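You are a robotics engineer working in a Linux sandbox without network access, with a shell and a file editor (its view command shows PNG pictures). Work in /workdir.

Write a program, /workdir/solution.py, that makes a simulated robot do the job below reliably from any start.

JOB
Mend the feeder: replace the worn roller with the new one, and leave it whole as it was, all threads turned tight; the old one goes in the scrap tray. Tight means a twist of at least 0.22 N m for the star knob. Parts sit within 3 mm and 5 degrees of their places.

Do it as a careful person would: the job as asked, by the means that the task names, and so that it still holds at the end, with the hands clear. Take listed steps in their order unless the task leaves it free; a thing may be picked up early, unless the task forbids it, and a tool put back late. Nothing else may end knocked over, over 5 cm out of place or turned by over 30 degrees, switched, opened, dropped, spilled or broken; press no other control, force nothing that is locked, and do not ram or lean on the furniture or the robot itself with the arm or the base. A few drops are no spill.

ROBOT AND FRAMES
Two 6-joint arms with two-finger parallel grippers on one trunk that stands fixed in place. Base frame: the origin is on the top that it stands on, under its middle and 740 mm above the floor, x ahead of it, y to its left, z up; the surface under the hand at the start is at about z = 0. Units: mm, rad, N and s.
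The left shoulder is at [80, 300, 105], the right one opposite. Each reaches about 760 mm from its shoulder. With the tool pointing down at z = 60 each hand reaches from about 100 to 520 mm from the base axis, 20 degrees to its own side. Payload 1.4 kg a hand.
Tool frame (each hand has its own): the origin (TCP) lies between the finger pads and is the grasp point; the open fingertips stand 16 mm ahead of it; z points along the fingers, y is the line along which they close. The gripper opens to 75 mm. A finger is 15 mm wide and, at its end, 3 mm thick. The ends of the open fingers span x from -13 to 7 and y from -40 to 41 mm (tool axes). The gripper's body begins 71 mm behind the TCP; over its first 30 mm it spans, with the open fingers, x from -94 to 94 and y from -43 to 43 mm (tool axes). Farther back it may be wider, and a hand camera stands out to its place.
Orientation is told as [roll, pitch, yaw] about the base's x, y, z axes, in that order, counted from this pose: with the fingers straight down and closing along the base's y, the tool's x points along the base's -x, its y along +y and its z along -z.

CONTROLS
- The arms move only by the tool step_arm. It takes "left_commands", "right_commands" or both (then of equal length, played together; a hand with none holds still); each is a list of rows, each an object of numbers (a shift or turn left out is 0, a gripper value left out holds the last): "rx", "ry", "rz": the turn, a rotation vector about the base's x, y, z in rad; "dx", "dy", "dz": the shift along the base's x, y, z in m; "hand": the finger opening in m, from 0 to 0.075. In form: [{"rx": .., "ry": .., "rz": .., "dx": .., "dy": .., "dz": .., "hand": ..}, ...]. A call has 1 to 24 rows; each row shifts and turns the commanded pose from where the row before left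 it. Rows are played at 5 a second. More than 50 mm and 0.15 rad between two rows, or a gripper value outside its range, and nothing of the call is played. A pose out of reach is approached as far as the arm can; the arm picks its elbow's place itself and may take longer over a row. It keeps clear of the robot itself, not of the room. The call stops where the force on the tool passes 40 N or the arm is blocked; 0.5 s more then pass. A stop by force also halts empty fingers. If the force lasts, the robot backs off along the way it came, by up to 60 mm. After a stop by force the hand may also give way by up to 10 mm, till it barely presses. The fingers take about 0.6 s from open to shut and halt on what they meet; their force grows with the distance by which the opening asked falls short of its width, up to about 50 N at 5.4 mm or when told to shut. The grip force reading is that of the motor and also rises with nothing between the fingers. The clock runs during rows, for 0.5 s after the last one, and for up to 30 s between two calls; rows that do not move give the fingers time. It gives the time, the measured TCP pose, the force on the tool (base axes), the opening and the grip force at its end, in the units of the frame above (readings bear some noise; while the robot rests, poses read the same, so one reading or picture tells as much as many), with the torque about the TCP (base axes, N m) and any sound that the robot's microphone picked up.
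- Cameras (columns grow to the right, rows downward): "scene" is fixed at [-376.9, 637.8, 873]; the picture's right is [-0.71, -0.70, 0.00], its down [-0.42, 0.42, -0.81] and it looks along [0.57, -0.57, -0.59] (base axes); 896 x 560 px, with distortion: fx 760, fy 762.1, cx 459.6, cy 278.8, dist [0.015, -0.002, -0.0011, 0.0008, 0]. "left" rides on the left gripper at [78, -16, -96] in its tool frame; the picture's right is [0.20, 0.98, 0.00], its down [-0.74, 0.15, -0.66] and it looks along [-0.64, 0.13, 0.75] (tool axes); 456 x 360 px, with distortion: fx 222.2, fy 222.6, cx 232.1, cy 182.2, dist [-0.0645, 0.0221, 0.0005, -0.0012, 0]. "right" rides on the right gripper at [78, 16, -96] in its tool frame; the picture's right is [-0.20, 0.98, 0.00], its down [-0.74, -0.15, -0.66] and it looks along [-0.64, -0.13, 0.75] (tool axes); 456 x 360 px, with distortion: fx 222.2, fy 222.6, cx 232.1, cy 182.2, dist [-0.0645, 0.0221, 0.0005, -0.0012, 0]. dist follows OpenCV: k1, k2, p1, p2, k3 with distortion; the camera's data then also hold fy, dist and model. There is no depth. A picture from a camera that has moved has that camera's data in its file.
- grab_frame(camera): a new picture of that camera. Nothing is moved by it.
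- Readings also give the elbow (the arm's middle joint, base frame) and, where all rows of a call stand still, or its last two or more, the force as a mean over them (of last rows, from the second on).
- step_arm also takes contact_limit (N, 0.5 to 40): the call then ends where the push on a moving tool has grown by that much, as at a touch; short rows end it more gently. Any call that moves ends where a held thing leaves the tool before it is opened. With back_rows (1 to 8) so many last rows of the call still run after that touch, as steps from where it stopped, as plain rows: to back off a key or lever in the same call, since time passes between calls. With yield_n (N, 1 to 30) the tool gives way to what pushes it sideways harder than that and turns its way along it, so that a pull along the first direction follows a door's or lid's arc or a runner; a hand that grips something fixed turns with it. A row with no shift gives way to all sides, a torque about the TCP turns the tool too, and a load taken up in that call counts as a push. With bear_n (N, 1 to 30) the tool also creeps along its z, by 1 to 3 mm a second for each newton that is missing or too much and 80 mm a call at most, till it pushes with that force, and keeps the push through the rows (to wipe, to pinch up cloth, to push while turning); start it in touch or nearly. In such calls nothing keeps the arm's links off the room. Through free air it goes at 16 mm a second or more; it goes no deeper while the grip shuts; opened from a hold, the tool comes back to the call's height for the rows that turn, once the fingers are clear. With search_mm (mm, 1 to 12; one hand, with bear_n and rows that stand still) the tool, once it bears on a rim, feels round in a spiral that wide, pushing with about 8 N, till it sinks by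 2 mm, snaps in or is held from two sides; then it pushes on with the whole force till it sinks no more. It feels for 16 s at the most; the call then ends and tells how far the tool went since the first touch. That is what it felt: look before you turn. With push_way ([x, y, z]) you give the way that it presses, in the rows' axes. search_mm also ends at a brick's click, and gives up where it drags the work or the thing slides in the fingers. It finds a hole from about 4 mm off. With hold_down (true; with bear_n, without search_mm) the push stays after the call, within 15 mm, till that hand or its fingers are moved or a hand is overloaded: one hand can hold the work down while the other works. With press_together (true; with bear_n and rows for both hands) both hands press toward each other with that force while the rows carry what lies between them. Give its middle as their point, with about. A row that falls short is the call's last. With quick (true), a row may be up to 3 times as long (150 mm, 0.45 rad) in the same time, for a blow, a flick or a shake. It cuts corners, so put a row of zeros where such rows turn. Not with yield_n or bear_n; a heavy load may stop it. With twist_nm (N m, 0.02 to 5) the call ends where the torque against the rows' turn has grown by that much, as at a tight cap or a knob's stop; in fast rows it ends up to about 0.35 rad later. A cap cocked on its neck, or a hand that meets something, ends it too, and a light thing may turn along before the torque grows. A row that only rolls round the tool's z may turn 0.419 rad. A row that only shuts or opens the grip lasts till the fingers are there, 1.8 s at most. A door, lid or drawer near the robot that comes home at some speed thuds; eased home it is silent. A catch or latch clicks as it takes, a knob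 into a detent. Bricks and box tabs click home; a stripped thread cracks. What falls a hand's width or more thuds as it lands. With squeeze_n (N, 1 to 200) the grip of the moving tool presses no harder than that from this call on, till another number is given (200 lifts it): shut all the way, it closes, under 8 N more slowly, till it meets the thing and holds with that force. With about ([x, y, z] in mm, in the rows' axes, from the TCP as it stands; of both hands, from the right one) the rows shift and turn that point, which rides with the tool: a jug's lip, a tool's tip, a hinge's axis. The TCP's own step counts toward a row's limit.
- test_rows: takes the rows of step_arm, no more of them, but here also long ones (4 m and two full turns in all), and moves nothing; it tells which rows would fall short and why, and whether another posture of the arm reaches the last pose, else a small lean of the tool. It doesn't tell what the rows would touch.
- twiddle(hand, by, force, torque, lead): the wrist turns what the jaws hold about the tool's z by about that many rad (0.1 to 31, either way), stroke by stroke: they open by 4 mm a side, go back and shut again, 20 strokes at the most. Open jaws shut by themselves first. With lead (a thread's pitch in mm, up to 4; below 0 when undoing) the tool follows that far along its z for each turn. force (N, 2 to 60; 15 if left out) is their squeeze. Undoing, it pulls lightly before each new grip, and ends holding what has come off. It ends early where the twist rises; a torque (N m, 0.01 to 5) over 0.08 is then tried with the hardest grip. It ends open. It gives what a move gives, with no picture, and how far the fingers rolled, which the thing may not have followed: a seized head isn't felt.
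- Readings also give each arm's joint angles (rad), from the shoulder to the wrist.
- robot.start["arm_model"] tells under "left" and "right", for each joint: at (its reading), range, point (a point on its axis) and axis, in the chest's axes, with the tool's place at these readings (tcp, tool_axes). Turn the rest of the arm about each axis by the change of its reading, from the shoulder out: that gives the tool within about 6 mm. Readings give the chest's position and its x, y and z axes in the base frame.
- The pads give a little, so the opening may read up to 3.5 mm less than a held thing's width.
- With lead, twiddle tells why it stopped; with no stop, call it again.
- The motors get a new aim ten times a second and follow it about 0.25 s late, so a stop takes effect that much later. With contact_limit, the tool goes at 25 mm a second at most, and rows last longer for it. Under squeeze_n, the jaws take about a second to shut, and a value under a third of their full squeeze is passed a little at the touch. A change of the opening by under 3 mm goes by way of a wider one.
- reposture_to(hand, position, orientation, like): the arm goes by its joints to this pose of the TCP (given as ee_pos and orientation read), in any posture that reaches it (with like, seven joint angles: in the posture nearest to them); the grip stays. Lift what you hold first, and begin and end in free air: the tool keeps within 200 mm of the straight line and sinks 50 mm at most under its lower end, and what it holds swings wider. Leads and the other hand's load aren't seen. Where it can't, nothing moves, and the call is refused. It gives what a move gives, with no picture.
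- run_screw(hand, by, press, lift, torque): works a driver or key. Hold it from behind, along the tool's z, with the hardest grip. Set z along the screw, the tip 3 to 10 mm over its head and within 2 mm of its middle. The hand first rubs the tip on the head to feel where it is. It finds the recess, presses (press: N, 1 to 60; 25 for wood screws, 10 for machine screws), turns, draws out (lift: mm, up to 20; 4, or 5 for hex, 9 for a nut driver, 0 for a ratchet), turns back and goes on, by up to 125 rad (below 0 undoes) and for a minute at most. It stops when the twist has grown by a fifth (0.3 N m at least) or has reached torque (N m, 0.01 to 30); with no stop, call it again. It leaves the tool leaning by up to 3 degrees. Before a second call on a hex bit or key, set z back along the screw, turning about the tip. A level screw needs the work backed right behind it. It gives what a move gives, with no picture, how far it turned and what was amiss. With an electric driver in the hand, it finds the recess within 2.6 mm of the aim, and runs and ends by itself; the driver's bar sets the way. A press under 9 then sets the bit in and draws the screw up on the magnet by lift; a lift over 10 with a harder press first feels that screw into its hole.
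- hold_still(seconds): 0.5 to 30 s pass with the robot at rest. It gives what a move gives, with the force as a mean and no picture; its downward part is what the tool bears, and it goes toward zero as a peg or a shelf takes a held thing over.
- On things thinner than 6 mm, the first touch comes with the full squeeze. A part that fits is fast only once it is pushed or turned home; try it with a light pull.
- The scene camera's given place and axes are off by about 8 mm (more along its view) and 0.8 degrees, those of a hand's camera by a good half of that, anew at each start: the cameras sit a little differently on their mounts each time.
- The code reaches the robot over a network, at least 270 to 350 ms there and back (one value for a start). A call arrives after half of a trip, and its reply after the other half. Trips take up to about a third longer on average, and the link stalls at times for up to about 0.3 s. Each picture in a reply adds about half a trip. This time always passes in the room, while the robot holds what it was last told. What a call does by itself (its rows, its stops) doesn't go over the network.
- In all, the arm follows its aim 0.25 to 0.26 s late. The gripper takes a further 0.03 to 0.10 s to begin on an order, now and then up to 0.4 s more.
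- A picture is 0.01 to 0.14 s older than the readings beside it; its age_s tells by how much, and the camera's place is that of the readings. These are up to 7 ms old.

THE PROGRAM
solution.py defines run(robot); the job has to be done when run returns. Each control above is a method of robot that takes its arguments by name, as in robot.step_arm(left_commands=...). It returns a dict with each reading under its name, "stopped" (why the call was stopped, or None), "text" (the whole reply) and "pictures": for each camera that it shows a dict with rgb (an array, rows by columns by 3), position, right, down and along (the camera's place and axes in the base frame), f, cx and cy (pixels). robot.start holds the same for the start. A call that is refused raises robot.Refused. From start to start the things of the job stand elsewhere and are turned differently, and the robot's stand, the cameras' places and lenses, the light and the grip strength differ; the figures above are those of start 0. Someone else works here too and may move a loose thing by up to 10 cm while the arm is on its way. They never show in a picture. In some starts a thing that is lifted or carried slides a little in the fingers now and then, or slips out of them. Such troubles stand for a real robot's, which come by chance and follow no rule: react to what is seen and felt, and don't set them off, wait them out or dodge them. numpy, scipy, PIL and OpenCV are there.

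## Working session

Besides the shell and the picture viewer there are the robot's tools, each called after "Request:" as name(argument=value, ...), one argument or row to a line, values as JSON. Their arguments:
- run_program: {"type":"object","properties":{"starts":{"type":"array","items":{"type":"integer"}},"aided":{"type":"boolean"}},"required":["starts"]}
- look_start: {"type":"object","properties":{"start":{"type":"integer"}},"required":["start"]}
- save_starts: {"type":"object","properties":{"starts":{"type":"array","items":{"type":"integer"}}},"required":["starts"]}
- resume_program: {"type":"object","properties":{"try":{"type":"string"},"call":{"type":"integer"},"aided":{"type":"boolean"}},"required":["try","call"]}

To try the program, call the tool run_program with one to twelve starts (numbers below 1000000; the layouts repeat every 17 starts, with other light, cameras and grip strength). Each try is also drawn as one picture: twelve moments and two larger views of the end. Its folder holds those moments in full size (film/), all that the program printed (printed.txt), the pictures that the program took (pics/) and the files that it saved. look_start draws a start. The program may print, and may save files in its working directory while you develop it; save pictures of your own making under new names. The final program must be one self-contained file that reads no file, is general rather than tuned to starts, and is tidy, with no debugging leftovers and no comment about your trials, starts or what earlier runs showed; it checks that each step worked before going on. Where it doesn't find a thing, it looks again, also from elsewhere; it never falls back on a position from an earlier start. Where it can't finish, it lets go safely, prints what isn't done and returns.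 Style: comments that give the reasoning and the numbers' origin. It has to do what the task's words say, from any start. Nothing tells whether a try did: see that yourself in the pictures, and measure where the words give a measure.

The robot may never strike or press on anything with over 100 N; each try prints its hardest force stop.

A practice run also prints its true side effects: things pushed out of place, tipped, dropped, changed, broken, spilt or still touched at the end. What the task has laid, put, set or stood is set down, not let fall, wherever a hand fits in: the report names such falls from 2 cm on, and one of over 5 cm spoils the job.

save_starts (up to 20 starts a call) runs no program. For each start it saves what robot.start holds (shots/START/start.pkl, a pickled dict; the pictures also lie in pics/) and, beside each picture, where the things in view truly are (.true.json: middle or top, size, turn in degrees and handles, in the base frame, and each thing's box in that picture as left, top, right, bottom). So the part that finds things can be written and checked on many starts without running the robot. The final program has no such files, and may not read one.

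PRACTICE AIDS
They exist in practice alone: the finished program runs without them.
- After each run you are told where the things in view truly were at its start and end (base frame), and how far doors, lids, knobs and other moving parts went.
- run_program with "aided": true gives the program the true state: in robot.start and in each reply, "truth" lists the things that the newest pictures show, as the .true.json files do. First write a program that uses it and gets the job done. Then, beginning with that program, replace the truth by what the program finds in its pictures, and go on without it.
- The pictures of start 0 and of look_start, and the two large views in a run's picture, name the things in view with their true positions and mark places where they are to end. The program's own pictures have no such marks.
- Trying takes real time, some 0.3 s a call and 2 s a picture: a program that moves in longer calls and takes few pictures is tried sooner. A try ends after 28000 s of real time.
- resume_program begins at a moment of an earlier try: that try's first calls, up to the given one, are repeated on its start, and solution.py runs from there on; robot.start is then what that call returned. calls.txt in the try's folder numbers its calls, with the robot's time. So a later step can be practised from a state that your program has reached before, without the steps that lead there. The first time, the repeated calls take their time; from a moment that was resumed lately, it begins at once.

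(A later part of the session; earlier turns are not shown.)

```bash
cd /workdir; cat dev/parts/10_geom.py dev/parts/20_cam.py dev/parts/30_model.py
```

```text
from itertools import chain, combinations, product

import numpy as np
import cv2
from scipy.spatial import ConvexHull
from scipy.spatial.transform import Rotation

# ---------------------------------------------------------------- poses (4x4, mm and rad)

UP = np.array([0.0, 0.0, 1.0])
TOOL_DOWN = np.diag([-1.0, 1.0, -1.0])      # the tool's axes at orientation [0, 0, 0]


def rot(vector):
    return cv2.Rodrigues(np.asarray(vector, float))[0]


def rotvec(matrix):
    return Rotation.from_matrix(matrix).as_rotvec()


def pose(axes=None, place=(0, 0, 0)):
    T = np.eye(4)
    if axes is not None:
        T[:3, :3] = axes
    T[:3, 3] = place
    return T


def inv(T):
    return pose(T[:3, :3].T, -T[:3, :3].T @ T[:3, 3])


def apply(T, points):
    return np.asarray(points, float) @ T[:3, :3].T + T[:3, 3]


def shifted(T, by):
    return pose(T[:3, :3], T[:3, 3] + by)


def unit(v):
    v = np.asarray(v, float)
    return v / np.maximum(np.linalg.norm(v, axis=-1, keepdims=True), 1e-12)


def wrap(angle, period=2 * np.pi):
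    return (angle + period / 2) % period - period / 2


def tool_pose(place, yaw=0.0, lean=0.0):
    """Fingers down, turned by yaw, then leaned about their closing line (over 0: tips away from the camera)."""
    return pose(rot(yaw * UP) @ rot([0, -lean, 0]) @ TOOL_DOWN, place)


def yaw_of(T):
    """A tool's or a part's turn about the vertical, told by its y axis: the line that the grip closes along."""
    return np.arctan2(-T[0, 1], T[1, 1])


def upright(place, yaw=0.0):
    return pose(rot(yaw * UP), place)


def tilt_of(T):
    return np.arccos(np.clip(T[2, 2], -1, 1))


def gap(A, B):
    """Shift and turn, both in base axes, that lead from pose A to pose B."""
    return B[:3, 3] - A[:3, 3], rotvec(B[:3, :3] @ A[:3, :3].T)


# ---------------------------------------------------------------- kinematics

class Chain:
    """One arm's joints as robot.start["arm_model"] tells them, moved into the base frame."""

    def __init__(self, model, chest):
        used = [i for i, axis in enumerate(model["axis"]) if np.linalg.norm(axis) > 0.5]
        self.used = used
        self.rest = np.array(model["at"])[used]
        self.range = np.array(model["range"])[used]
        self.points = np.array(model["point"])[used] + chest
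        self.axes = unit(np.array(model["axis"])[used])
        u, _, vt = np.linalg.svd(np.array(model["tool_axes"]).T)
        self.tool = pose(u @ vt, np.array(model["tcp"]) + chest)

    def forward(self, q):
        """The tool's pose, and each joint's point and axis."""
        R, t = np.eye(3), np.zeros(3)
        points, axes = np.empty((6, 3)), np.empty((6, 3))
        for i in range(6):
            points[i], axes[i] = R @ self.points[i] + t, R @ self.axes[i]
            step = rot(self.axes[i] * (q[i] - self.rest[i]))
            t = t + R @ (self.points[i] - step @ self.points[i])
            R = R @ step
        return pose(R, t) @ self.tool, points, axes

    @staticmethod
    def jacobian(T, points, axes):
        return np.vstack([np.cross(axes, T[:3, 3] - points).T, axes.T])

    def first_guess(self, T):
        q = self.rest.copy()
        offset = T[:3, 3] - self.points[0]
        heading = np.arctan2(offset[1], offset[0])
        rest = self.tool[:3, 3] - self.points[0]
        q[0] += (heading - np.arctan2(rest[1], rest[0])) * self.axes[0, 2]
        q[5] += wrap(yaw_of(T) - heading) * np.sign(self.axes[5, 2])
        return q

    def solve(self, T, near=None):
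        """Joint angles for a tool pose in the elbow-up posture, ranges not minded; None if too far."""
        q = self.first_guess(T) if near is None else near
        weight = np.array([1, 1, 1, 200, 200, 200.0])
        for _ in range(25):
            now, points, axes = self.forward(q)
            miss = np.concatenate(gap(now, T)) * weight
            if np.linalg.norm(miss) < 0.05:
                return q
            J = self.jacobian(now, points, axes) * weight[:, None]
            step = np.linalg.solve(J.T @ J + 4 * np.eye(6), J.T @ miss)
            q = q + step / max(1.0, np.abs(step).max() / 0.4)
        return None

    def room(self, q):
        """The least way (rad) that any joint has left; below 0 if out of reach."""
        return -1.0 if q is None else float(min((q - self.range[:, 0]).min(), (self.range[:, 1] - q).min()))

    def rates(self, q):
        return self.jacobian(*self.forward(q))

# ---------------------------------------------------------------- pictures

class View:
    """One picture with its lens and its place T (columns: right, down, along)."""

    def __init__(self, picture):
        self.rgb = np.ascontiguousarray(picture["rgb"])
        self.height, self.width = self.rgb.shape[:2]
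        self.K = np.array([[picture["f"], 0, picture["cx"]],
                           [0, picture.get("fy", picture["f"]), picture["cy"]], [0, 0, 1.0]])
        self.dist = np.array(picture.get("dist", np.zeros(5)), float)
        u, _, vt = np.linalg.svd(np.array([picture["right"], picture["down"], picture["along"]], float).T)
        self.given = pose(u @ vt, picture["position"])
        self.T = self.given

    def pixels(self, local):
        """Pixels of points that are given in the camera's own axes."""
        depth = np.maximum(local[..., 2], 1e-3)
        x, y = np.clip(local[..., 0] / depth, -3, 3), np.clip(local[..., 1] / depth, -3, 3)
        k1, k2, p1, p2, k3 = self.dist
        r2 = x * x + y * y
        radial = 1 + r2 * (k1 + r2 * (k2 + r2 * k3))
        u = x * radial + 2 * p1 * x * y + p2 * (r2 + 2 * x * x)
        v = y * radial + p1 * (r2 + 2 * y * y) + 2 * p2 * x * y
        return np.stack([u * self.K[0, 0] + self.K[0, 2], v * self.K[1, 1] + self.K[1, 2]], -1)

    def project(self, points):
        return self.pixels(apply(inv(self.T), points))

    def rays(self, pixels):
        """Directions through pixels, in the camera's own axes, with a depth of 1."""
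        flat = cv2.undistortPoints(np.asarray(pixels, float).reshape(-1, 1, 2), self.K, self.dist)[:, 0]
        return np.column_stack([flat, np.ones(len(flat))])

    def on_level(self, pixels, z):
        """Where the rays through pixels meet the level plane at height z."""
        rays = self.rays(pixels) @ self.T[:3, :3].T
        reach = (z - self.T[2, 3]) / np.minimum(rays[:, 2], -1e-3)
        return self.T[:3, 3] + rays * reach[:, None]

    def inside(self, pixels, border=1.0):
        u, v = pixels[..., 0], pixels[..., 1]
        return (u >= border) & (v >= border) & (u <= self.width - 1 - border) & (v <= self.height - 1 - border)


def sample(image, pixels):
    """An image's values at any array of pixels, interpolated."""
    flat = pixels.reshape(1, -1, 2).astype(np.float32)
    parts = [cv2.remap(image, flat[:, i:i + 30000], None, cv2.INTER_LINEAR, borderMode=cv2.BORDER_REPLICATE)[0]
             for i in range(0, flat.shape[1], 30000)]
    if not parts:
        return np.zeros(pixels.shape[:-1] + image.shape[2:], image.dtype)
    return np.concatenate(parts).reshape(pixels.shape[:-1] + image.shape[2:])


# Each material in log colour, counted from the bench top in the same picture, which cancels the
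# light and the camera's cast: least and most brightness, log(R/G), log(B/G), and their spread.
MATERIALS = {
    "bench": (-1.1, 0.5, 0.00, 0.00, 0.030, 0.040),
    "shade": (-2.2, -0.5, 0.02, -0.04, 0.050, 0.070),
    "green": (-1.3, 0.3, -0.26, 0.11, 0.055, 0.050),
    "blue": (-1.7, 0.3, -0.55, 0.52, 0.130, 0.130),
    "red": (-1.6, 0.4, 0.68, 0.14, 0.240, 0.075),
    "black": (-2.6, -0.65, -0.14, 0.21, 0.070, 0.080),
    "alu": (-0.6, 0.9, -0.13, 0.19, 0.060, 0.070),
    "steel": (-1.0, 0.4, -0.15, 0.17, 0.060, 0.070),
    "white": (-0.4, 0.9, -0.16, 0.21, 0.040, 0.050),
    "worn": (-1.5, 0.1, 0.08, -0.34, 0.070, 0.130),
    "brass": (-1.5, 0.4, 0.13, -0.50, 0.090, 0.200),
}


def log_colour(rgb):
    logs = np.log(cv2.GaussianBlur(rgb.astype(np.float32), (0, 0), 0.7) + 8)   # 8 tames the grain in the dark
    return np.dstack([logs.mean(2), logs[..., 0] - logs[..., 1], logs[..., 2] - logs[..., 1]])


def bench_colour(view, raw):
    """The commonest orange among the pixels that look at the bench within the arms' reach."""
    grid = np.mgrid[2:view.width:4, 2:view.height:4].reshape(2, -1).T
    spot = view.on_level(grid, 0)
    colour = raw[grid[:, 1], grid[:, 0]]
    colour = colour[(np.abs(spot[:, 0] - 270) < 250) & (np.abs(spot[:, 1]) < 600) & (colour[:, 0] > 3.8)
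                    & (colour[:, 2] < -0.03) & (colour[:, 1] < 0.45)]
    warmth = colour[:, 1] - colour[:, 2]
    if len(colour) < 300 or np.percentile(warmth, 85) < 0.15:
        return None
    middle = np.median(colour[warmth > np.percentile(warmth, 85) - 0.08], 0)
    for width in (0.08, 0.05, 0.04):
        near = np.linalg.norm(colour[:, 1:] - middle[1:], axis=1) < width
        if near.any():
            middle = np.median(colour[near], 0)
    return middle


def likeness(colour, material):
    """From 0 to 1: how well colours suit a material."""
    low, high, a, b, spread_a, spread_b = MATERIALS[material]
    off = np.maximum(np.maximum(low - colour[..., 0], colour[..., 0] - high), 0) / 0.15
    return np.exp(-0.5 * (off ** 2 + ((colour[..., 1] - a) / spread_a) ** 2 + ((colour[..., 2] - b) / spread_b) ** 2))

# ---------------------------------------------------------------- shapes

class Solid:
    """A convex body of one material; the parts are unions of these."""

    def __init__(self, points, material):
        hull = ConvexHull(points)
        self.points = np.asarray(points, float)[hull.vertices]
        self.planes = hull.equations[np.unique(np.round(hull.equations, 3), axis=0, return_index=True)[1]]
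        self.middle = (self.points.min(0) + self.points.max(0)) / 2
        self.radius = np.linalg.norm(self.points - self.middle, axis=1).max()
        self.material = material

    def hit(self, origin, rays):
        """How far each unit ray goes till it enters the body; inf if it misses."""
        result = np.full(len(rays), np.inf)
        to = self.middle - origin
        near = np.flatnonzero(to @ to - (rays @ to) ** 2 < self.radius ** 2)
        if len(near):
            rate = rays[near] @ self.planes[:, :3].T
            rate[np.abs(rate) < 1e-9] = 1e-9
            t = -(self.planes[:, :3] @ origin + self.planes[:, 3]) / rate
            enter = np.where(rate < 0, t, -np.inf).max(1)
            leave = np.where(rate > 0, t, np.inf).min(1)
            result[near] = np.where((enter <= leave) & (enter > 0), enter, np.inf)
        return result


def turned(profile, material, at=(0, 0), sides=32, phase=0.0):
    """A body of revolution about an upright axis, from its (radius, height) pairs."""
    angles = phase + np.arange(sides) * 2 * np.pi / sides
    return Solid([[at[0] + r * np.cos(a), at[1] + r * np.sin(a), z] for r, z in profile for a in angles], material)


def rod(radius, low, high, material, at=(0, 0), bevel=0.0, sides=32):
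    profile = [(radius, low + bevel), (radius, high - bevel)]
    if bevel:
        profile += [(radius - bevel, low), (radius - bevel, high)]
    return turned(profile, material, at, sides)


def block(low, high, material, bevel=0.0):
    low, high = np.array(low, float), np.array(high, float)
    points = []
    for corner in np.ndindex(2, 2, 2):
        inward = bevel * (1 - 2 * np.array(corner))
        for axis in range(3):
            points.append(np.where(corner, high, low) + inward * (np.arange(3) != axis))
    return Solid(points, material)


def corners(solids):
    return np.vstack([solid.points for solid in solids])


def skin(solids, step=9.0):
    """Points all over the solids: their corners and, on those with few corners, lines between them."""
    lines = [np.linspace(a, b, int(np.linalg.norm(b - a) / step) + 2) for solid in solids if len(solid.points) <= 8
             for a, b in combinations(solid.points, 2)]
    return np.unique(np.round(np.vstack(lines + [corners(solids)]) * 2) / 2, axis=0)


class Item:
    """A thing's solids and its pose."""

    def __init__(self, name, solids, T):
        self.name, self.solids, self.T = name, solids, T


class Kind:
    """A sort of part. It is gripped along its y, grip_height over its underside, and looks the same
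    after a turn by period. rests are the tilts (rad, about its x) at which it can lie on a level."""

    def __init__(self, solids, period, rests=(0.0,), grip_height=None):
        self.solids, self.period, self.grip_height = solids, period, grip_height
        self.material, self.skin = solids[0].material, skin(solids)
        self.size = np.ptp(self.skin, axis=0)
        self.middle = np.array([0, 0, self.size[2] / 2])
        self.tilts, self.rests = rests, [self.grounded(pose(rot([tilt, 0, 0]))) for tilt in rests]

    def footing(self, T):
        """The point under its middle that is as high as its lowest point."""
        return np.r_[apply(T, self.middle)[:2], apply(T, self.skin)[:, 2].min()]

    def grounded(self, T):
        return shifted(T, -self.footing(T))

    def lying(self, rest, step):
        """Its poses in one of its rests around the origin, turned in steps of about this size."""
        period = self.period if abs(rest[2, 2]) > 0.99 else 2 * np.pi
        for yaw in np.linspace(-period / 2, period / 2, max(int(period / step), 1), endpoint=False):
            yield upright((0, 0, 0), yaw if period > step else 0.0) @ rest


# The feeder's own frame: origin on the bench under the middle shaft, y along the bar, the label
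# toward -x. All sizes (mm) are measured on the parts from close pictures.
SHAFTS, STUDS = (-60.0, 0.0, 60.0), (-115.0, 115.0)
ROLLER_SEAT, COLLAR_SEAT, BAR_SEAT, KNOB_SEAT = 22.0, 64.0, 83.0, 97.0
PLATE_TOP, SHAFT_TOP, STUD_TOP = 16.3, 95.0, 107.5
PITCH, THREAD_TOP = 1.25, 105.0      # M8; a knob takes the thread with its underside at this height
ROLLER_STOPS = (ROLLER_SEAT, SHAFT_TOP)

FRAME = [block([-49.8, -144.4, 0], [49.8, 144.4, PLATE_TOP], "green", 2.7),
         block([-47.2, -50, 16], [-32.9, 50, 16.5], "white")]
FRAME += [turned([(6.2, 16), (6.2, 20.7)], "black", (x, y), 6) for x in (-35.9, 35.9) for y in (-134, 134)]
FRAME += [rod(9.8, 16, BAR_SEAT, "steel", (0, y)) for y in STUDS]
FRAME += [rod(4, BAR_SEAT, STUD_TOP, "steel", (0, y), 0.7, 16) for y in STUDS]
FRAME += [rod(5, 16, SHAFT_TOP, "steel", (0, y), 1.3, 16) for y in SHAFTS]

# The loose parts have their origin in the middle of their underside. A grip height leaves the finger
# tips, 6 mm below it, clear of what the part stands on. A knob on its side may lean on its hub, at 64 degrees.
HUB = [rod(13, 0.0, 0.3, "white"), rod(13, 41.9, 42.2, "white"), rod(6, -0.1, 0.3, "black"), rod(6, 42, 42.3, "black")]
HOLES = [rod(5.5 if x in SHAFTS else 4.8, -0.05, 14.05, "black", (x, 0), sides=20) for x in SHAFTS + STUDS]
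LOBES = [rod(6.5, 13, 26, "black", (12.5 * np.cos(a), 12.5 * np.sin(a)), 1.5, 16) for a in np.arange(6) * np.pi / 3]
ROUND = 1e-3
ROLLER = Kind([rod(23.9, 0.1, 42.1, "blue", bevel=1.75)] + HUB, ROUND, (0, np.pi / 2), 27)
WORN = Kind([turned([(r, 21.1 + end * z) for r, z in ((21.8, 0), (23.9, 14), (23.9, 19.2), (22.2, 21))], "worn")
             for end in (1, -1)] + HUB, ROUND, (0, np.pi / 2), 27)
COLLAR = Kind([rod(12, 0, 18, "brass")], ROUND, (0, np.pi / 2), 10)
BAR = Kind([block([-135, -16, 0], [135, 16, 14], "alu")] + HOLES, np.pi, (0,), 9)
KNOB = Kind([rod(10, 0, 13, "black"), rod(15, 13, 26, "black", bevel=1.5, sides=18)] + LOBES,
            np.pi / 3, (0, np.pi, np.radians(64), np.pi / 2), 14)
TRAY_FLOOR = 4.0
TRAY = Kind([block([-65, -65, 0], [65, 65, TRAY_FLOOR], "red")]
            + [block([-65, a, 0], [65, a + 4, 35], "red") for a in (-65, 61)]
            + [block([a, -65, 0], [a + 4, 65, 35], "red") for a in (-65, 61)], np.pi / 2)

# Where each part sits in the feeder's frame, and the whole feeder as one body to search for.
ROLLER_SEATS = [upright([0, y, ROLLER_SEAT]) for y in SHAFTS]
COLLAR_SEATS = [upright([0, y, COLLAR_SEAT]) for y in SHAFTS]
BAR_SEATS = [upright([0, 0, BAR_SEAT], np.pi / 2)]
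KNOB_SEATS = [upright([0, y, KNOB_SEAT], np.pi / 2) for y in STUDS]
FEEDER = Kind(FRAME + [Solid(apply(seat, solid.points), solid.material) for kind, seats in (
    (ROLLER, ROLLER_SEATS), (COLLAR, COLLAR_SEATS), (BAR, BAR_SEATS), (KNOB, KNOB_SEATS))
    for seat in seats for solid in kind.solids[:2]], np.pi)

# The left hand's fingers as its camera sees them, measured at several openings: from the root along
# the outer edge to the tip and back along the inner edge, y counted from the pad's face. The right
# hand is its mirror image.
FINGER_LINES = {
    -1: np.array([[7.2, -24.6, -56.9], [6.9, -6.4, -12.7], [6.3, -1.9, 15.0], [5.0, 0.7, 15.5],
                  [-8.7, 0.8, 12.3], [-59.1, -2.3, -41.6]]),
    1: np.array([[7.5, 22.4, -52.7], [7.1, 6.2, -12.4], [6.7, 1.7, 14.4], [4.3, 0.1, 16.5],
                 [-6.8, -0.4, 15.2], [-59.2, 3.0, -41.5]]),
}
# One finger and the gripper's body, a little too large, for what they hide.
FINGER = {side: [Solid(np.array([[8, -1, 17], [8, 4, 17], [-10, -1, 17], [-10, 4, 17], [8, -1, -13], [8, 8, -13],
                                 [-37, 0, -13]]) * [1, side, 1], "black"),
                 Solid(np.array([[8, -1, -13], [8, 8, -13], [-37, 0, -13], [8, 27, -57], [8, 27, -75], [8, 0, -75],
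                                 [-78, 1, -57], [-78, 27, -57]]) * [1, side, 1], "black")] for side in (-1, 1)}
PALM = [block([-90, -66, -95], [14, 66, -65], "black")]


# An arm's foot plate, the post between the arms, and the corners of a ball as thick as their joints.
FOOT_PLATE = [block([-30, -102, 0], [46, 102, 1], "black")]
POST = Item("robot", [rod(45, 0, 100, "black", sides=12)], np.eye(4))
BALL = 45 * unit(np.vstack([np.eye(3), -np.eye(3), np.array(list(np.ndindex(2, 2, 2))) - 0.5]))
RIDING = ("robot", "held")      # the names of the items that move with a hand's camera


def gripper_items(T, width):
    return [Item("robot", PALM, T)] + [Item("robot", FINGER[s], T @ pose(None, [0, s * width / 2, 0])) for s in (-1, 1)]


GRIP_POINT = np.array([0.0, 0.0, 10.0])      # in the tool frame, 6 mm short of the finger tips
FINGER_SKIN = {side: skin(FINGER[side]) for side in (-1, 1)}
# The body as the robot's data give it, up to where only the camera's stalk goes on, and the fingers'
# rail, which hangs 22 mm lower on the far side.
BODY_SKIN = np.hstack([np.mgrid[-94:16:12j, -45:45:10j, -101:-71:2j].reshape(3, -1),
                       np.mgrid[-96:-68:5j, -46:46:13j, -49:-49:1j].reshape(3, -1)]).T
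```

```bash
cd /workdir; cat dev/parts/40_fit.py dev/parts/45_find.py
```

```text
# ---------------------------------------------------------------- fitting shapes to pictures

def cast(view, items, pixels):
    """For each pixel the distance to what it sees, and that solid's number in the list of
    (item, solid) pairs that is returned with them; -1 stands for the bench."""
    rays = unit(view.rays(pixels)) @ view.T[:3, :3].T
    origin = view.T[:3, 3]
    depth = np.where(rays[:, 2] < 0, -origin[2] / np.minimum(rays[:, 2], -1e-6), 1e6)
    seen, pairs = np.full(len(pixels), -1), []
    for item in items:
        local_origin, local_rays = apply(inv(item.T), origin), rays @ item.T[:3, :3]
        for solid in item.solids:
            distance = solid.hit(local_origin, local_rays)
            nearer = distance < depth
            depth[nearer], seen[nearer] = distance[nearer], len(pairs)
            pairs.append((item, solid))
    return depth, seen, pairs


def outline(view, item, solid, step):
    """Points (base frame) along a solid's silhouette, with their pixels and outward normals."""
    local = apply(inv(view.T) @ item.T, solid.points)
    if local[:, 2].min() < 5:
        return None
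    flat = local[:, :2] / local[:, 2:]
    a = cv2.convexHull(flat.astype(np.float32), returnPoints=False)[:, 0]
    b = np.roll(a, -1)
    lengths = np.linalg.norm(flat[b] - flat[a], axis=1) * view.K[0, 0] + 1e-9
    ends = np.r_[0, np.cumsum(lengths)]
    count = int(np.clip(ends[-1] / step, 10, 600))
    along = (np.arange(count) + 0.5) * ends[-1] / count
    k = np.searchsorted(ends, along) - 1
    a, b, share = a[k], b[k], (along - ends[k]) / lengths[k]
    share = share * local[a, 2] / (share * local[a, 2] + (1 - share) * local[b, 2])   # undoes the perspective
    run = solid.points[b] - solid.points[a]
    points = apply(item.T, solid.points[a] + share[:, None] * run)
    pixels = view.project(points)
    tangent = unit(view.project(points + 0.1 * unit(run) @ item.T[:3, :3].T) - pixels)
    keep = view.inside(pixels, 4)
    return points[keep], pixels[keep], np.column_stack([tangent[:, 1], -tangent[:, 0]])[keep]


def contrast(inner, outer):
    """The change of colour to expect from one material to another. Brightness counts only at
    black and white things: on the others it is mostly shading."""
    low, high, a, b = np.array(MATERIALS[outer][:4]) - np.array(MATERIALS[inner][:4])
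    telling = {inner, outer} & {"black", "white"} and not {inner, outer} & {"blue", "worn", "brass", "red"}
    return np.array([0.35 * np.clip((low + high) / 2, -1, 1) if telling else 0.0, a, b])


def visible_edges(view, targets, items, step):
    """The stretches of the targets' outlines that nothing hides and that part two colours."""
    found = [(item, solid, outline(view, item, solid, step)) for item in targets for solid in item.solids]
    found = [entry for entry in found if entry[2] is not None and len(entry[2][0])]
    if not found:
        return None
    points, pixels, normals = (np.vstack([entry[2][k] for entry in found]) for k in range(3))
    depth, seen, pairs = cast(view, items, np.vstack([pixels + k * normals for k in (-0.8, 0.8, 3.0)]))
    depth, seen = depth.reshape(3, -1), seen.reshape(3, -1)
    own = np.concatenate([[pairs.index((item, solid))] * len(line[0]) for item, solid, line in found])
    names = list(MATERIALS)
    kind = np.array([names.index(solid.material) for _, solid in pairs] + [names.index("bench")])
    of_hand = np.array([item.name == "robot" for item, _ in pairs] + [False])
    table = np.array([[contrast(inner, outer) for outer in names] for inner in names])
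    change = table[kind[own], kind[seen[1]]]
    keep = ((seen[0] == own) & (depth[1] > depth[0] - 6) & (kind[seen[1]] == kind[seen[2]]) & ~of_hand[seen[2]]
            & (np.linalg.norm(change, axis=1) > 0.13))
    return (points[keep], pixels[keep], normals[keep], change[keep]) if keep.sum() >= 6 else None


def find_edges(view, pixels, normals, change, reach):
    """How far out along each normal the expected edge lies (px), and whether there is one."""
    steps = np.arange(-reach - 2, reach + 2.01, 0.5)
    lines = pixels[:, None] + steps[None, :, None] * normals[:, None]
    side = np.column_stack([-normals[:, 1], normals[:, 0]])[:, None]
    both = np.dstack([view.rgb.astype(np.float32)]), view.colour
    rgb, colour = ((sample(image, lines - side) + sample(image, lines) + sample(image, lines + side)) / 3
                   for image in both)
    slope = rgb[:, 4:-2] - rgb[:, 2:-4]
    grey = slope.mean(2)
    slope = np.sqrt(grey ** 2 + 3 * ((slope - grey[..., None]) ** 2).sum(2))   # hue counts more than shading
    across = (colour[:, 7:-1] + colour[:, 8:] - colour[:, 1:-7] - colour[:, :-8]) * [0.175, 0.5, 0.5]
    agree = np.clip((across * change[:, None]).sum(2) / (change ** 2).sum(1)[:, None], 0, 0.8)
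    before, here, after, steps = slope[:, :-2], slope[:, 1:-1], slope[:, 2:], steps[4:-4]
    score = agree * np.sqrt(np.minimum(here, 40)) * np.exp(-0.5 * (steps / reach) ** 2)
    score[(here < before) | (here < after) | (here < 3) | (agree < 0.25)] = 0
    best = np.arange(len(pixels)), score.argmax(1)
    bend = np.minimum(before[best] - 2 * here[best] + after[best], -1e-6)
    return steps[best[1]] + 0.25 * (before[best] - after[best]) / bend, score[best] > 0


def twist_pose(twist, pivot):
    """The motion that shifts by twist[:3] and turns by twist[3:] about the pivot."""
    R = rot(twist[3:])
    return pose(R, pivot + twist[:3] - R @ pivot)


def twist_of(motion, pivot):
    return np.r_[apply(motion, pivot) - pivot, rotvec(motion[:3, :3])]


class Fit:
    """What a picture tells of a pose: the share of the outline that was found in it, how many points
    that are, and the information (inverse covariance) on a twist about the pivot. least is that share
    for the level shift that is borne out the worst: a bar that has slid lengthwise keeps its long edges."""
    share, least, count, info = 0.0, 0.0, 0, np.zeros((6, 6))


def align(view, targets, items, pivot, spread, reaches, start=None, camera=False, step=3.0):
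    """Moves the targets (or, with camera, the camera and the items that ride with it) till
    their outlines lie on the picture's edges. spread is the covariance of that motion as a twist
    about the pivot, and start the twist by which they have been moved already."""
    fit, prior = Fit(), np.linalg.inv(spread)
    done = np.eye(4) if start is None else twist_pose(start, pivot)
    for reach in reaches:
        edges = visible_edges(view, targets, items, step)
        if edges is None:
            return Fit()
        points, pixels, normals, change = edges
        offset, found = find_edges(view, pixels, normals, change, reach)
        rates = np.empty((len(points), 6))
        for k in range(6):
            nudge = np.eye(6)[k] * (0.05 if k < 3 else 5e-4)
            moved = view.project(apply(twist_pose(-nudge if camera else nudge, pivot), points))
            rates[:, k] = ((moved - pixels) * normals).sum(1) / nudge[k]
        # Edges are found to 0.3 px, but some ten neighbours share an error, so each counts as 1 px.
        so_far, twist = twist_of(done, pivot), np.zeros(6)
        for scale in np.geomspace(max(reach, 1.0), max(0.5, reach / 5), 6):
            weight = found / (1 + ((offset - rates @ twist) / scale) ** 2)
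            info = rates.T @ (rates * weight[:, None])
            twist = np.linalg.solve(info + prior, rates.T @ (weight * offset) - prior @ so_far)
        motion = twist_pose(twist, pivot)
        done = motion @ done
        if camera:
            view.T = motion @ view.T
        for item in items:
            if item.name in RIDING if camera else item in targets:
                item.T = motion @ item.T
        good = found & (np.abs(offset - rates @ twist) < 1.0)
        fit.share, fit.count, fit.info = good.mean(), int(good.sum()), info
    ways = np.linspace(0, np.pi, 36, endpoint=False)
    telling = (rates[:, :2] @ [np.cos(ways), np.sin(ways)]) ** 2
    fit.least = (telling[good].sum(0) / (telling.sum(0) + 1e-9)).min()
    return fit


def likeness_map(view, material, hidden, cell):
    """How much each cell of the picture speaks for (over 0) or against a material."""
    value = likeness(view.colour, material).astype(np.float32)
    value = cv2.resize(value, (view.width // cell, view.height // cell), interpolation=cv2.INTER_AREA)
    return np.where(hidden, 0, np.minimum(value, 0.6) - 0.2).astype(np.float32)


def cells(view, cell, border=0):
    rows, columns = view.height // cell + 2 * border, view.width // cell + 2 * border
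    grid = np.stack(np.meshgrid(np.arange(columns), np.arange(rows)), -1)
    return ((grid - border + 0.5) * cell - 0.5).reshape(-1, 2), (rows, columns)


def rough_turn(view, targets, items, span, cell=4):
    """The turn of a hand's camera (base axes), within span px, that best lays the targets' colours
    on the picture's. From afar a wrong place of the camera looks the same as a turn."""
    border = int(np.ceil(span / cell))
    pixels, shape = cells(view, cell)
    _, seen, _ = cast(view, [item for item in items if item.name in RIDING], pixels)
    hidden = (seen >= 0).reshape(shape)
    pixels, shape = cells(view, cell, border)
    _, seen, pairs = cast(view, [item for item in items if item.name not in RIDING], pixels)
    worth = {"blue": 2.0, "green": 1.0, "black": 1.5, "alu": 0.7, "white": 1.5, "worn": 2.0}
    layers = {m: np.array([item in targets and solid.material == m for item, solid in pairs] + [False])[seen]
              .reshape(shape) * np.float32(w) for m, w in worth.items()}
    around = cv2.dilate((sum(layers.values()) > 0).astype(np.uint8), np.ones((7, 7), np.uint8))
    layers["bench"] = (around * (seen < 0).reshape(shape)).astype(np.float32) * 0.7
    maps = {m: likeness_map(view, m, hidden, cell) for m in layers}
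    centre = (view.K[:2, 2] + 0.5) / cell - 0.5 + border
    best = (-np.inf, None)
    for roll in np.radians([0, -3, 3, -6, 6]):
        warp = cv2.getRotationMatrix2D(tuple(centre), np.degrees(roll), 1.0)
        score = sum(cv2.matchTemplate(cv2.warpAffine(layers[m], warp, shape[::-1]), maps[m], cv2.TM_CCORR)
                    for m in layers)
        _, top, _, at = cv2.minMaxLoc(score)
        if top > best[0]:
            best = top, (np.array(at) - border) * cell, roll, warp
    # The turn that carries the layers' pixels to where they were found, fitted over those pixels.
    _, shift, roll, warp = best
    was = pixels[(around > 0).ravel()][::7]
    if len(was) < 3:
        return np.zeros(3)
    now = ((((was + 0.5) / cell - 0.5 + border) @ warp[:, :2].T + warp[:, 2]) - border + 0.5) * cell - 0.5 - shift
    turn = Rotation.align_vectors(unit(view.rays(was)), unit(view.rays(now)))[0].as_rotvec()
    return view.T[:3, :3] @ turn


def fit_mount(shots, mount, mirrored):
    """The camera's pose in the tool frame, from the fingers' outlines in pictures at known openings.
    The given mount is some 5 mm off, which would go straight into every grip."""
    flip = np.array([1, -1 if mirrored else 1, 1])

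    def lines(width):
        points, runs, sides = [], [], []
        for side, line in FINGER_LINES.items():
            for k, count in enumerate((12, 7, 2, 4, 14)[:5 if width > 60 else 3]):
                share = (np.arange(count) + 0.5) / count * (0.8 if k == 4 else 0.86) + (0 if k == 4 else 0.07)
                points.append(line[k] + [0, side * width / 2, 0] + share[:, None] * (line[k + 1] - line[k]))
                runs += [unit(line[k + 1] - line[k])] * count
                sides += [-side * flip[1]] * count
        return np.vstack(points) * flip, np.array(runs) * flip, np.array(sides)

    prior = np.diag([1 / 4.0 ** 2] * 3 + [1 / 0.004 ** 2] * 3)
    total, share = np.zeros(6), 0.0
    for reach in (22, 16, 10, 6, 4, 3, 2):
        rates, offsets = [], []
        for view, width in shots:
            points, runs, sides = lines(width)
            at = lambda twist: view.pixels(apply(inv(twist_pose(twist, mount[:3, 3]) @ mount), points))
            pixels = at(total)
            tangent = unit(view.pixels(apply(inv(twist_pose(total, mount[:3, 3]) @ mount), points + 0.1 * runs)) - pixels)
            normals = np.column_stack([tangent[:, 1], -tangent[:, 0]]) * sides[:, None]
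            offset, found = find_edges(view, pixels, normals, np.tile([0.3, 0.03, -0.03], (len(points), 1)), reach)
            nudges = np.diag([0.05] * 3 + [5e-4] * 3)
            rates.append(np.column_stack([((at(total + n) - pixels) * normals).sum(1) / n.sum() for n in nudges])[found])
            offsets.append(offset[found])
        rates, offsets, twist = np.vstack(rates), np.concatenate(offsets), np.zeros(6)
        for scale in np.geomspace(reach, max(0.4, reach / 5), 6):
            weight = 2 / (1 + ((offsets - rates @ twist) / scale) ** 2)
            twist = np.linalg.solve(rates.T @ (rates * weight[:, None]) + prior,
                                    rates.T @ (weight * offsets) - prior @ total)
        total = total + twist
        share = (np.abs(offsets - rates @ twist) < 1).sum() / sum(len(lines(width)[0]) for _, width in shots)
    return twist_pose(total, mount[:3, 3]) @ mount, share


# ---------------------------------------------------------------- finding things by colour and shape

def suits(colour, material):
    """From 0 to 1; full where a colour is within one and a half spreads of the material's."""
    value = np.minimum(likeness(colour, material) / 0.3, 1).astype(np.float32)
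    return np.maximum(value, suits(colour, "shade")) if material == "bench" else value


def materials_seen(view, items, pixels):
    """For each pixel the material that it should show, and how far away. The robot has many colours."""
    depth, seen, pairs = cast(view, items, pixels.reshape(-1, 2))
    names = ["robot" if item.name in RIDING else solid.material for item, solid in pairs] + ["bench"]
    return np.array(names)[seen].reshape(pixels.shape[:-1]), depth.reshape(pixels.shape[:-1])


def widen(mask, by):
    return cv2.dilate(mask.astype(np.uint8), cv2.getStructuringElement(cv2.MORPH_ELLIPSE, (2 * by + 1,) * 2)) > 0


def accounted_for(colour, known, slack):
    """Where a known thing, give or take some cells, explains the colour."""
    result = widen(known == "robot", slack)
    for material in set(known.flat) - {"robot", "bench"}:
        result |= widen(known == material, slack) & (suits(colour, material) > 0.5)
    return result


def patches(view, kind, others, levels, expected=None):
    """Places on the levels where the picture shows a patch of the kind's colour that is about large
    enough, and that none of the known things accounts for. For each level, the likeliest come first."""
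    pixels, shape = cells(view, 2)
    coarse, coarse_shape = cells(view, 6)
    known = materials_seen(view, others, coarse.reshape(coarse_shape + (2,)))[0]
    known = known[np.ix_(*(np.minimum(np.arange(n) // 3, most - 1) for n, most in zip(shape, coarse_shape)))]
    colour = sample(view.colour, pixels).reshape(shape + (3,))
    mask = (suits(colour, kind.material) > 0.5) & ~accounted_for(colour, known, 3)
    for level in levels:
        places = view.on_level(pixels, level + kind.middle[2]).reshape(shape + (3,))
        near = mask & (np.abs(places[..., 0] - 280) < 380) & (np.abs(places[..., 1]) < 800)
        count, labels = cv2.connectedComponents(cv2.morphologyEx(near.astype(np.uint8), cv2.MORPH_OPEN, np.ones((2, 2))))
        area = (2 * np.linalg.norm(places - view.T[:3, 3], axis=2) / view.K[0, 0]) ** 2
        sums = [np.bincount(labels.ravel(), (area * value).ravel(), count)[1:] for value in (1, *places.transpose(2, 0, 1))]
        share = sums[0] / np.prod(np.sort(kind.size)[1:])
        centres = np.column_stack([sums[1] / sums[0], sums[2] / sums[0], np.full(count - 1, level)])
        odd = np.abs(np.log(share)) + (0 if expected is None else np.linalg.norm(centres - expected, axis=1) / 150)
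        yield from centres[[k for k in np.argsort(odd) if 0.06 < share[k] < 6][:5]]


class Patch:
    """The picture laid flat around a place, at a kind's mid height, to be compared with its shape."""

    def __init__(self, view, kind, others, place, span):
        self.view, self.kind, self.place = view, kind, place
        self.cell = np.clip(kind.size.max() / 28, 1.2, 4.5)
        centre = place + kind.middle
        slant = np.linalg.norm((view.T[:3, 3] - centre)[:2]) / max(view.T[2, 3] - centre[2], 1)
        half = int((np.hypot(*kind.size[:2]) / 2 + kind.size[2] * min(slant, 2) * 0.7) / self.cell) + 6
        self.free = int(span / self.cell)
        self.window = np.s_[self.free:self.free + 2 * half + 1, self.free:self.free + 2 * half + 1]
        steps = np.arange(-half - self.free, half + self.free + 1) * self.cell
        points = centre + np.dstack([*np.meshgrid(steps, steps), np.zeros((len(steps),) * 2)])
        self.pixels = view.project(points)
        known, self.depth = materials_seen(view, others, self.pixels)
        self.covered = self.depth < np.linalg.norm(points - view.T[:3, 3], axis=2) - kind.size[2] / 2
        colour = sample(view.colour, self.pixels)
        self.suits = {m: suits(colour, m) for m in {solid.material for solid in kind.solids}}
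        own = self.suits[kind.material]
        self.suits["bench"] = np.where(known == "bench", suits(colour, "bench"), 1 - own)
        # What would look the same without the thing tells nothing.
        self.telling = view.inside(self.pixels) & ~widen(known == "robot", 2) & ~(accounted_for(colour, known, 2) & (own > 0.5))

    def layers(self, T):
        """Where each material shows with the thing at T ("bench" is a rim around it), and how far away."""
        seen, depth = materials_seen(self.view, [Item("", self.kind.solids, T)], self.pixels[self.window])
        layers = {m: seen == m for m in self.suits}
        layers["bench"] = widen(seen != "bench", 5) & ~widen(seen != "bench", 1)
        return layers, depth

    def slide(self, lying):
        """Slides the shape over the picture; gives the best score and the pose there. The rim can only
        count against it, or bare bench would outdo a thing that is mostly hidden."""
        weight = self.telling & ~self.covered
        worth = {m: (value - 1) * 0.6 if m == "bench" else value - 0.45 for m, value in self.suits.items()}
        score = sum(cv2.matchTemplate(worth[m] * weight, layer.astype(np.float32), cv2.TM_CCORR)
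                    for m, layer in self.layers(shifted(lying, self.place))[0].items())
        _, top, _, at = cv2.minMaxLoc(score)
        return top, shifted(lying, self.place + np.r_[np.subtract(at, self.free) * self.cell, 0])


def judge(view, kind, T, others):
    """For a thing that should be at T: the share of it in sight, and how much of that, and of a rim
    around it, has the right colour."""
    patch = Patch(view, kind, others, kind.footing(T), 0)
    layers, depth = patch.layers(T)
    right = sum(patch.suits[m] * layer for m, layer in layers.items())
    rim = layers.pop("bench") & patch.telling
    whole = np.any(list(layers.values()), axis=0)
    inside = whole & patch.telling & (depth < patch.depth + 1)
    if not inside.any() or not rim.any():
        return 0.0, 0.0
    return inside.sum() / whole.sum(), right[inside].mean() * right[rim].mean()


def refine(view, item, others, reaches=(6, 4, 3, 2), shift=5.0, rise=1.0, turn=0.15, tilt=0.002):
    """Fits a thing at rest to the picture's edges; the keywords tell how far off it may be."""
    spread = np.diag(np.array([shift, shift, rise, tilt, tilt, turn]) ** 2)
    pivot = apply(item.T, corners(item.solids)).mean(0)
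    return align(view, [item], others + [item], pivot, spread, reaches, step=2.0)


def guesses(view, kind, others, place, least):
    """For each way of lying, the pose near a place that suits the picture best, if it suits it at all."""
    size = kind.size.max()
    patch = Patch(view, kind, others, place, 0.6 * size)
    for rest in kind.rests:
        # With this step of turn the ends are 6 mm off at the most.
        _, T = max(map(patch.slide, kind.lying(rest, np.clip(24 / size, 0.12, 0.3))), key=lambda found: found[0])
        sight, match = judge(view, kind, T, others)
        if sight > 0.15 and match > least:
            yield T


def feeder_in(view, levels):
    """The feeder's pose in a picture, or None. A camera that looks at a flat angle, and is tilted by a
    degree, puts the bench 25 mm too high or low and the feeder 80 mm off. So the feeder's height is left
    free, and its size tells the distance. Half of it may be hidden; a false match has a tenth of the edges."""
    best = (100, None)
    for place in patches(view, FEEDER, view.robot, levels):
        for T in guesses(view, FEEDER, view.robot, place, 0.1):
            item = Item("", FEEDER.solids, T)
            fit = refine(view, item, view.robot, (10, 8, 6, 4, 3, 2, 2), shift=40, rise=15, tilt=0.01)
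            if fit.share > 0.3 and fit.count > best[0]:
                best = fit.count, item.T
            if fit.share > 0.55 and fit.count > 150:
                return item.T
    return best[1]
```

```bash
cd /workdir; cat dev/parts/50_arm.py
```

```text
# ---------------------------------------------------------------- one arm

class Trouble(Exception):
    """A step that did not work."""


TURNING_ROOM = 200      # nearer to its foot than this, a hand that turns may swing its camera against the arm


def as_row(shift, turn, width=None):
    row = dict(zip(("dx", "dy", "dz", "rx", "ry", "rz"), map(float, np.r_[shift / 1000, turn])))
    return row if width is None else dict(row, hand=float(np.clip(width, 0, 75)) / 1000)


class Arm:
    """Moves one arm in true coordinates. Its readings are off by degrees, mostly through offsets in
    the wrist's joints; a Kalman filter learns these from pictures of the feeder."""

    # Spread of the filter's unknowns: joints 1 and 4 to 6 (rad), shift (mm) and tilt (rad) of the
    # arm's foot, shift and turn of the tool, sag of joints 2 to 4, and a rest that holds only nearby.
    SPREAD = np.array([0.015, 0.035, 0.03, 0.055] + [16, 16, 1.5] + [0.012] * 2 + [0.8] * 3 + [0.004] * 3
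                      + [0.005] * 3 + [0.8] * 3 + [0.004] * 3)

    # How far each joint's friction lets it trail the command (rad), measured on small moves.
    PLAY = np.array([2.5, 8.5, 7.5, 3.3, 3, 3.3]) / 1000

    def __init__(self, link, side):
        self.link, self.side = link, side
        start = link.reading
        self.chain = Chain(start["arm_model"][side], np.array(start["chest position"]))
        self.foot = self.chain.points[0] * [1, 1, 0]
        self.mount = inv(self.read()) @ View(start["pictures"][side]).given
        self.start_rates = self.chain.rates(self.chain.rest)[:3, 3:]
        self.errors, self.doubt = np.zeros(len(self.SPREAD)), np.diag(self.SPREAD ** 2)
        self.last_fix = self.read()
        # Where the tool should read, each joint's lead on that, and where the rows so far have put the command.
        self.aim, self.slack, self.command = self.read(), np.zeros(6), self.read()
        self.spare = 0.012      # the way (rad) that the command leaves to each joint
        self.fell_short = self.too_near = False      # the last call ended early; it did so to spare the robot itself
        self.held, self.closed_to = None, None
        self.in_hand = self.taken_as = self.settled_as = None      # its pose in the tool: now, at first, since it last slid
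        self.calibrated = False

    def get(self, name):
        return self.link.reading[f"{self.side}_{name}"]

    def read(self):
        return pose(Rotation.from_euler("xyz", self.get("orientation")).as_matrix() @ TOOL_DOWN, self.get("ee_pos"))

    def joints(self):
        return np.array(self.get("joint angles"))[self.chain.used]

    def width(self):
        return self.get("width")

    # -- from readings to the truth and back

    def nearness(self, T):
        shift, turn = gap(self.last_fix, T)
        return np.exp(-(np.linalg.norm(shift) + 100 * np.linalg.norm(turn)) / 80)

    def error_rates(self, q, nearness):
        """How each unknown shifts and turns the tool (a twist about the TCP) at joint angles q."""
        T, points, axes = self.chain.forward(q)
        J, tcp, none = self.chain.jacobian(T, points, axes), T[:3, 3], np.zeros((3, 3))
        wrist = J[:, 3:] - np.vstack([self.start_rates, none])     # the TCP reads right in the start pose
        tilt = np.vstack([np.cross(np.eye(3)[:2], tcp - points[0]).T, np.eye(3)[:, :2]])
        masses = [(points[1] + points[2]) / 2, (points[2] + points[3]) / 2, (points[5] + tcp) / 2]
        sag = [J[:, k] * sum(np.cross(m - points[k], -UP) @ axes[k] for m in masses[k - 1:]) / 400 for k in (1, 2, 3)]
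        return np.column_stack([J[:, 0], wrist, np.eye(6)[:, :3], tilt, np.vstack([T[:3, :3], none]),
                                np.vstack([none, T[:3, :3]]), *sag, np.eye(6) * nearness])

    def true(self):
        return self.as_true(self.read(), self.joints())

    def as_read(self, T):
        """What the arm will read when the tool is truly at T."""
        guess, q = T, None
        for _ in range(2):
            q = self.chain.solve(guess, q)
            twist = self.error_rates(self.joints() if q is None else q, self.nearness(guess)) @ self.errors
            guess = pose(rot(-twist[3:]) @ T[:3, :3], T[:3, 3] - twist[:3])
        return guess

    def as_true(self, T, q):
        return twist_pose(self.error_rates(q, self.nearness(T)) @ self.errors, T[:3, 3]) @ T

    def settle_doubt(self):
        """Lets the nearby rest fade by the way gone since the last fix; returns the rates here."""
        keep = np.r_[np.ones(len(self.errors) - 6), np.full(6, self.nearness(self.read()))]
        self.errors = self.errors * keep
        self.doubt = self.doubt * np.outer(keep, keep) + np.diag((1 - keep ** 2) * self.SPREAD ** 2)
        self.doubt[-6:, -6:] += np.diag([0.3] * 3 + [0.001] * 3) ** 2
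        self.last_fix = self.read()
        return self.error_rates(self.joints(), 1.0)

    def learn(self, rates, twist, info):
        """Takes in that a picture, with this information, moved the tool by this twist from true()."""
        before = rates @ self.doubt @ rates.T
        self.errors = self.errors + self.doubt @ rates.T @ np.linalg.solve(before, twist)
        gain = self.doubt @ rates.T @ np.linalg.solve(np.eye(6) + info @ before, info)
        self.doubt = self.doubt - gain @ rates @ self.doubt
        self.doubt = (self.doubt + self.doubt.T) / 2

    def doubt_feeder(self, T, turn):
        """Allows for a feeder that is turned from T by about this much: to the arm, that is a turn of
        its first joint and a shift of its foot."""
        way = np.zeros(len(self.errors))
        way[0], way[4:6] = self.chain.axes[0, 2], np.cross(UP, self.foot - T[:3, 3])[:2]
        self.doubt = self.doubt + turn ** 2 * np.outer(way, way)

    def shed_error(self):
        """Drops the errors of the first joint and the foot's place, which are truly the feeder's, and
        gives the motion that this makes of all that the arm has measured."""
        error = twist_pose(np.r_[self.errors[4:6], 0, self.chain.axes[0] * self.errors[0]], self.foot)
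        self.errors[[0, 4, 5]] = 0
        return inv(error)

    # -- reach

    def heading(self, place):
        return np.arctan2(place[1] - self.foot[1], place[0] - self.foot[0])

    def distance(self, place):
        return np.linalg.norm((np.asarray(place) - self.foot)[..., :2], axis=-1)

    def around(self, heading, distance, z):
        return self.foot + [distance * np.cos(heading), distance * np.sin(heading), z]

    def reaches(self, T, room=0.04, spare=0.0):
        """Whether a true pose is in reach (with a spare lean), with room left for later corrections."""
        return self.chain.room(self.chain.solve(self.leaned(self.as_read(T), spare))) > room

    def let_near(self, T):
        """Whether the controller lets the hand come to a true pose. It keeps the hand some 40 mm off the
        robot itself, so it is asked wherever the hand comes within 140 mm of a foot's or the post's axis."""
        points = apply(T, self.skin(75))[:, None, :2]
        if np.linalg.norm(points - self.foot[:2] * [[1, 1], [1, -1], [0, 0]], axis=2).min() > 140:
            return True
        T, heading = self.as_read(T), self.heading(T[:3, 3])
        halfway = (heading + self.heading(self.command[:3, 3])) / 2
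        way = [self.command, tool_pose(self.around(halfway, 220, 175), halfway),
               pose(T[:3, :3], self.around(heading, max(self.distance(T[:3, 3]), TURNING_ROOM), T[2, 3] + 60)), T]
        rows = [as_row(*gap(a, b)) for a, b in zip(way, way[1:])]
        falling_short = self.link.call("test_rows", **{f"{self.side}_commands": rows})["text"].partition("(")[0]
        return str(len(rows)) not in falling_short

    def leaned(self, T, angle, pivot=None):
        """The pose with the fingers leaned away from the arm's foot, which gains reach and height.
        It turns about the pivot (tool frame), or about the TCP."""
        axis = np.cross(unit((T[:3, 3] - self.foot) * [1, 1, 0]), UP)
        return twist_pose(np.r_[0, 0, 0, axis * angle], T[:3, 3] if pivot is None else apply(T, pivot)) @ T

    def least_lean(self, T, room=0.02, pivot=None, most=0.7):
        """The least outward lean at which a pose (as read) leaves each joint this much room, with
        the joint angles there; (inf, None) where no lean up to the most helps."""
        low, high = 0.0, np.inf
        for angle in [a for a in (0.0, 0.05, 0.15, 0.3, 0.5) if a < most] + [most]:
            q = self.chain.solve(self.leaned(T, angle, pivot))
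            if self.chain.room(q) >= room:
                high = angle
                break
            low = angle
        if high > most:
            return np.inf, None
        while high - low > 0.008:
            middle = (low + high) / 2
            trial = self.chain.solve(self.leaned(T, middle, pivot), q)
            low, high, q = (low, middle, trial) if self.chain.room(trial) >= room else (middle, high, q)
        return high, q

    # -- moving

    def play(self, rows, **options):
        """Plays rows of (shift in mm, turn, opening in mm or None)."""
        commands = [as_row(*row) for row in rows]
        for shift, turn, _ in rows:
            self.command = pose(rot(turn) @ self.command[:3, :3], self.command[:3, 3] + shift)
        for first in range(0, len(commands), 24):
            reply = self.link.call("step_arm", **{f"{self.side}_commands": commands[first:first + 24]}, **options)
            self.fell_short, self.too_near = "out of reach" in reply["text"], "would meet" in reply["text"]
            self.spare += 0.015 * (self.fell_short and not self.too_near)
            if reply["stopped"] or self.fell_short:
                self.aim, self.slack, self.command = self.read(), np.zeros(6), self.read()
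                return False
        return True

    def drive(self, steps, **options):
        """Goes on from the last command through steps of (pose as read, opening), a row each where
        the row limits allow. Each joint is led by its play in the way that it moves."""
        pivot = self.in_hand[:3, 3] if self.held else None
        longest = 3.0 if options.get("quick") else 1.0
        aim, slack, rows = self.aim, self.slack, []
        command = twist_pose(self.chain.rates(self.joints()) @ slack, aim[:3, 3]) @ aim
        # Sag and friction keep the true command up to 10 mm off that; it is the one that must stay in reach.
        lead, lead_turn = gap(command, self.command)

        def commanded(T):
            return pose(rot(lead_turn) @ T[:3, :3], T[:3, 3] + lead)

        before = self.chain.solve(commanded(aim), self.joints())
        for aim, width in steps:
            lean, q = self.least_lean(commanded(aim), self.spare, pivot)
            if q is None:
                raise Trouble(f"the {self.side} arm cannot reach {np.round(aim[:3, 3])}")
            aim = self.leaned(aim, lean, pivot)
            moved = q - (q if before is None else before)
            slack, before = np.where(np.abs(moved) > 0.0015, np.sign(moved) * self.PLAY, slack), q
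            goal = twist_pose(self.chain.rates(q) @ slack, aim[:3, 3]) @ aim
            shift, turn = gap(command, goal)
            count = int(np.ceil(max(np.linalg.norm(shift) / 48, np.linalg.norm(turn) / 0.146, 1e-6) / longest))
            rows += [(shift / count, turn / count, width)] * count
            command = goal
        self.aim, self.slack = aim, slack
        return self.play(rows, **options)

    def anchor(self):
        """In free air the tool is where it has been told to be: this takes up sag and load."""
        self.aim = self.read()

    def line(self, start, goal, pace):
        """Steps along a straight line between two poses (as read), at most pace mm each."""
        shift, turn = gap(start, goal)
        count = int(np.ceil(max(np.linalg.norm(shift) / pace, np.linalg.norm(turn) / 0.12, 1e-6)))
        return [(pose(rot(turn * k / count) @ start[:3, :3], start[:3, 3] + shift * k / count), None)
                for k in range(1, count + 1)]

    def move(self, T, pace=20.0, **options):
        """Straight to a true pose, from free air."""
        self.anchor()
        return self.press(T, pace, **options)

    def press(self, T, pace=5.0, **options):
        """The same from the last command, so that the way that a contact holds back is not added again."""
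        return self.drive(self.line(self.aim, self.as_read(T), pace), **options)

    def grip(self, width, **options):
        return self.play([(np.zeros(3), np.zeros(3), width)], **options)

    def hold(self, part, in_hand, width):
        self.held, self.closed_to, part.state = part, width, "held"
        self.in_hand = self.taken_as = self.settled_as = in_hand

    def items(self, T=None):
        """The gripper and what it holds, as they stand now or with the tool at T."""
        T = self.true() if T is None else T
        held = [Item("held", self.held.solids, T @ self.in_hand)] if self.held else []
        return gripper_items(T, self.width()) + held

    def skin(self, width):
        """Points all over the gripper (tool frame), with its camera: a 20 mm cube, just behind the lens, on a stalk."""
        camera = apply(self.mount, [0, 0, -10])
        return np.vstack([BODY_SKIN, camera + BALL * 0.45, np.linspace([16, 0, -98], camera + 8 * UP, 8)]
                         + [FINGER_SKIN[side] + [0, side * width / 2, 0] for side in (-1, 1)])

    def links(self):
        """The arm from its foot to its wrist, and its camera, for what it hides or could be taken for."""
        _, joints, axes = self.chain.forward(self.joints())
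        bend = unit(np.cross(axes[2], joints[3] - joints[2]))
        ends = np.vstack([self.foot, joints[1:3], joints[2] + 60 * bend * np.sign(bend[2]), joints[3:]])      # the forearm is cranked
        limbs = [Solid(np.vstack([a + BALL, b + BALL]), "black") for a, b in zip(ends, ends[1:])]
        limbs.append(Solid((self.true() @ self.mount)[:3, 3] + BALL / 2, "black"))
        return [Item("robot", limbs, np.eye(4)), Item("robot", FOOT_PLATE, pose(None, self.foot))]


class Link:
    """The robot, with its newest reading and the bench's colour in each camera."""

    def __init__(self, robot):
        self.robot, self.reading, self.bench = robot, robot.start, {}

    def call(self, control, **arguments):
        try:
            reply = getattr(self.robot, control)(**arguments)
        except self.robot.Refused as refusal:
            raise Trouble(f"{control} was refused: {refusal}") from None
        if "left_ee_pos" in reply:
            self.reading = reply
        return reply

    def view(self, camera, picture=None):
        view = View(picture or self.call("grab_frame", camera=camera)["pictures"][camera])
        raw = log_colour(view.rgb)
        bench = bench_colour(view, raw)
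        if bench is not None:
            self.bench[camera] = bench
        view.colour = (raw - self.bench.get(camera, np.array([4.8, 0.18, -0.23]))).astype(np.float32)
        return view
```

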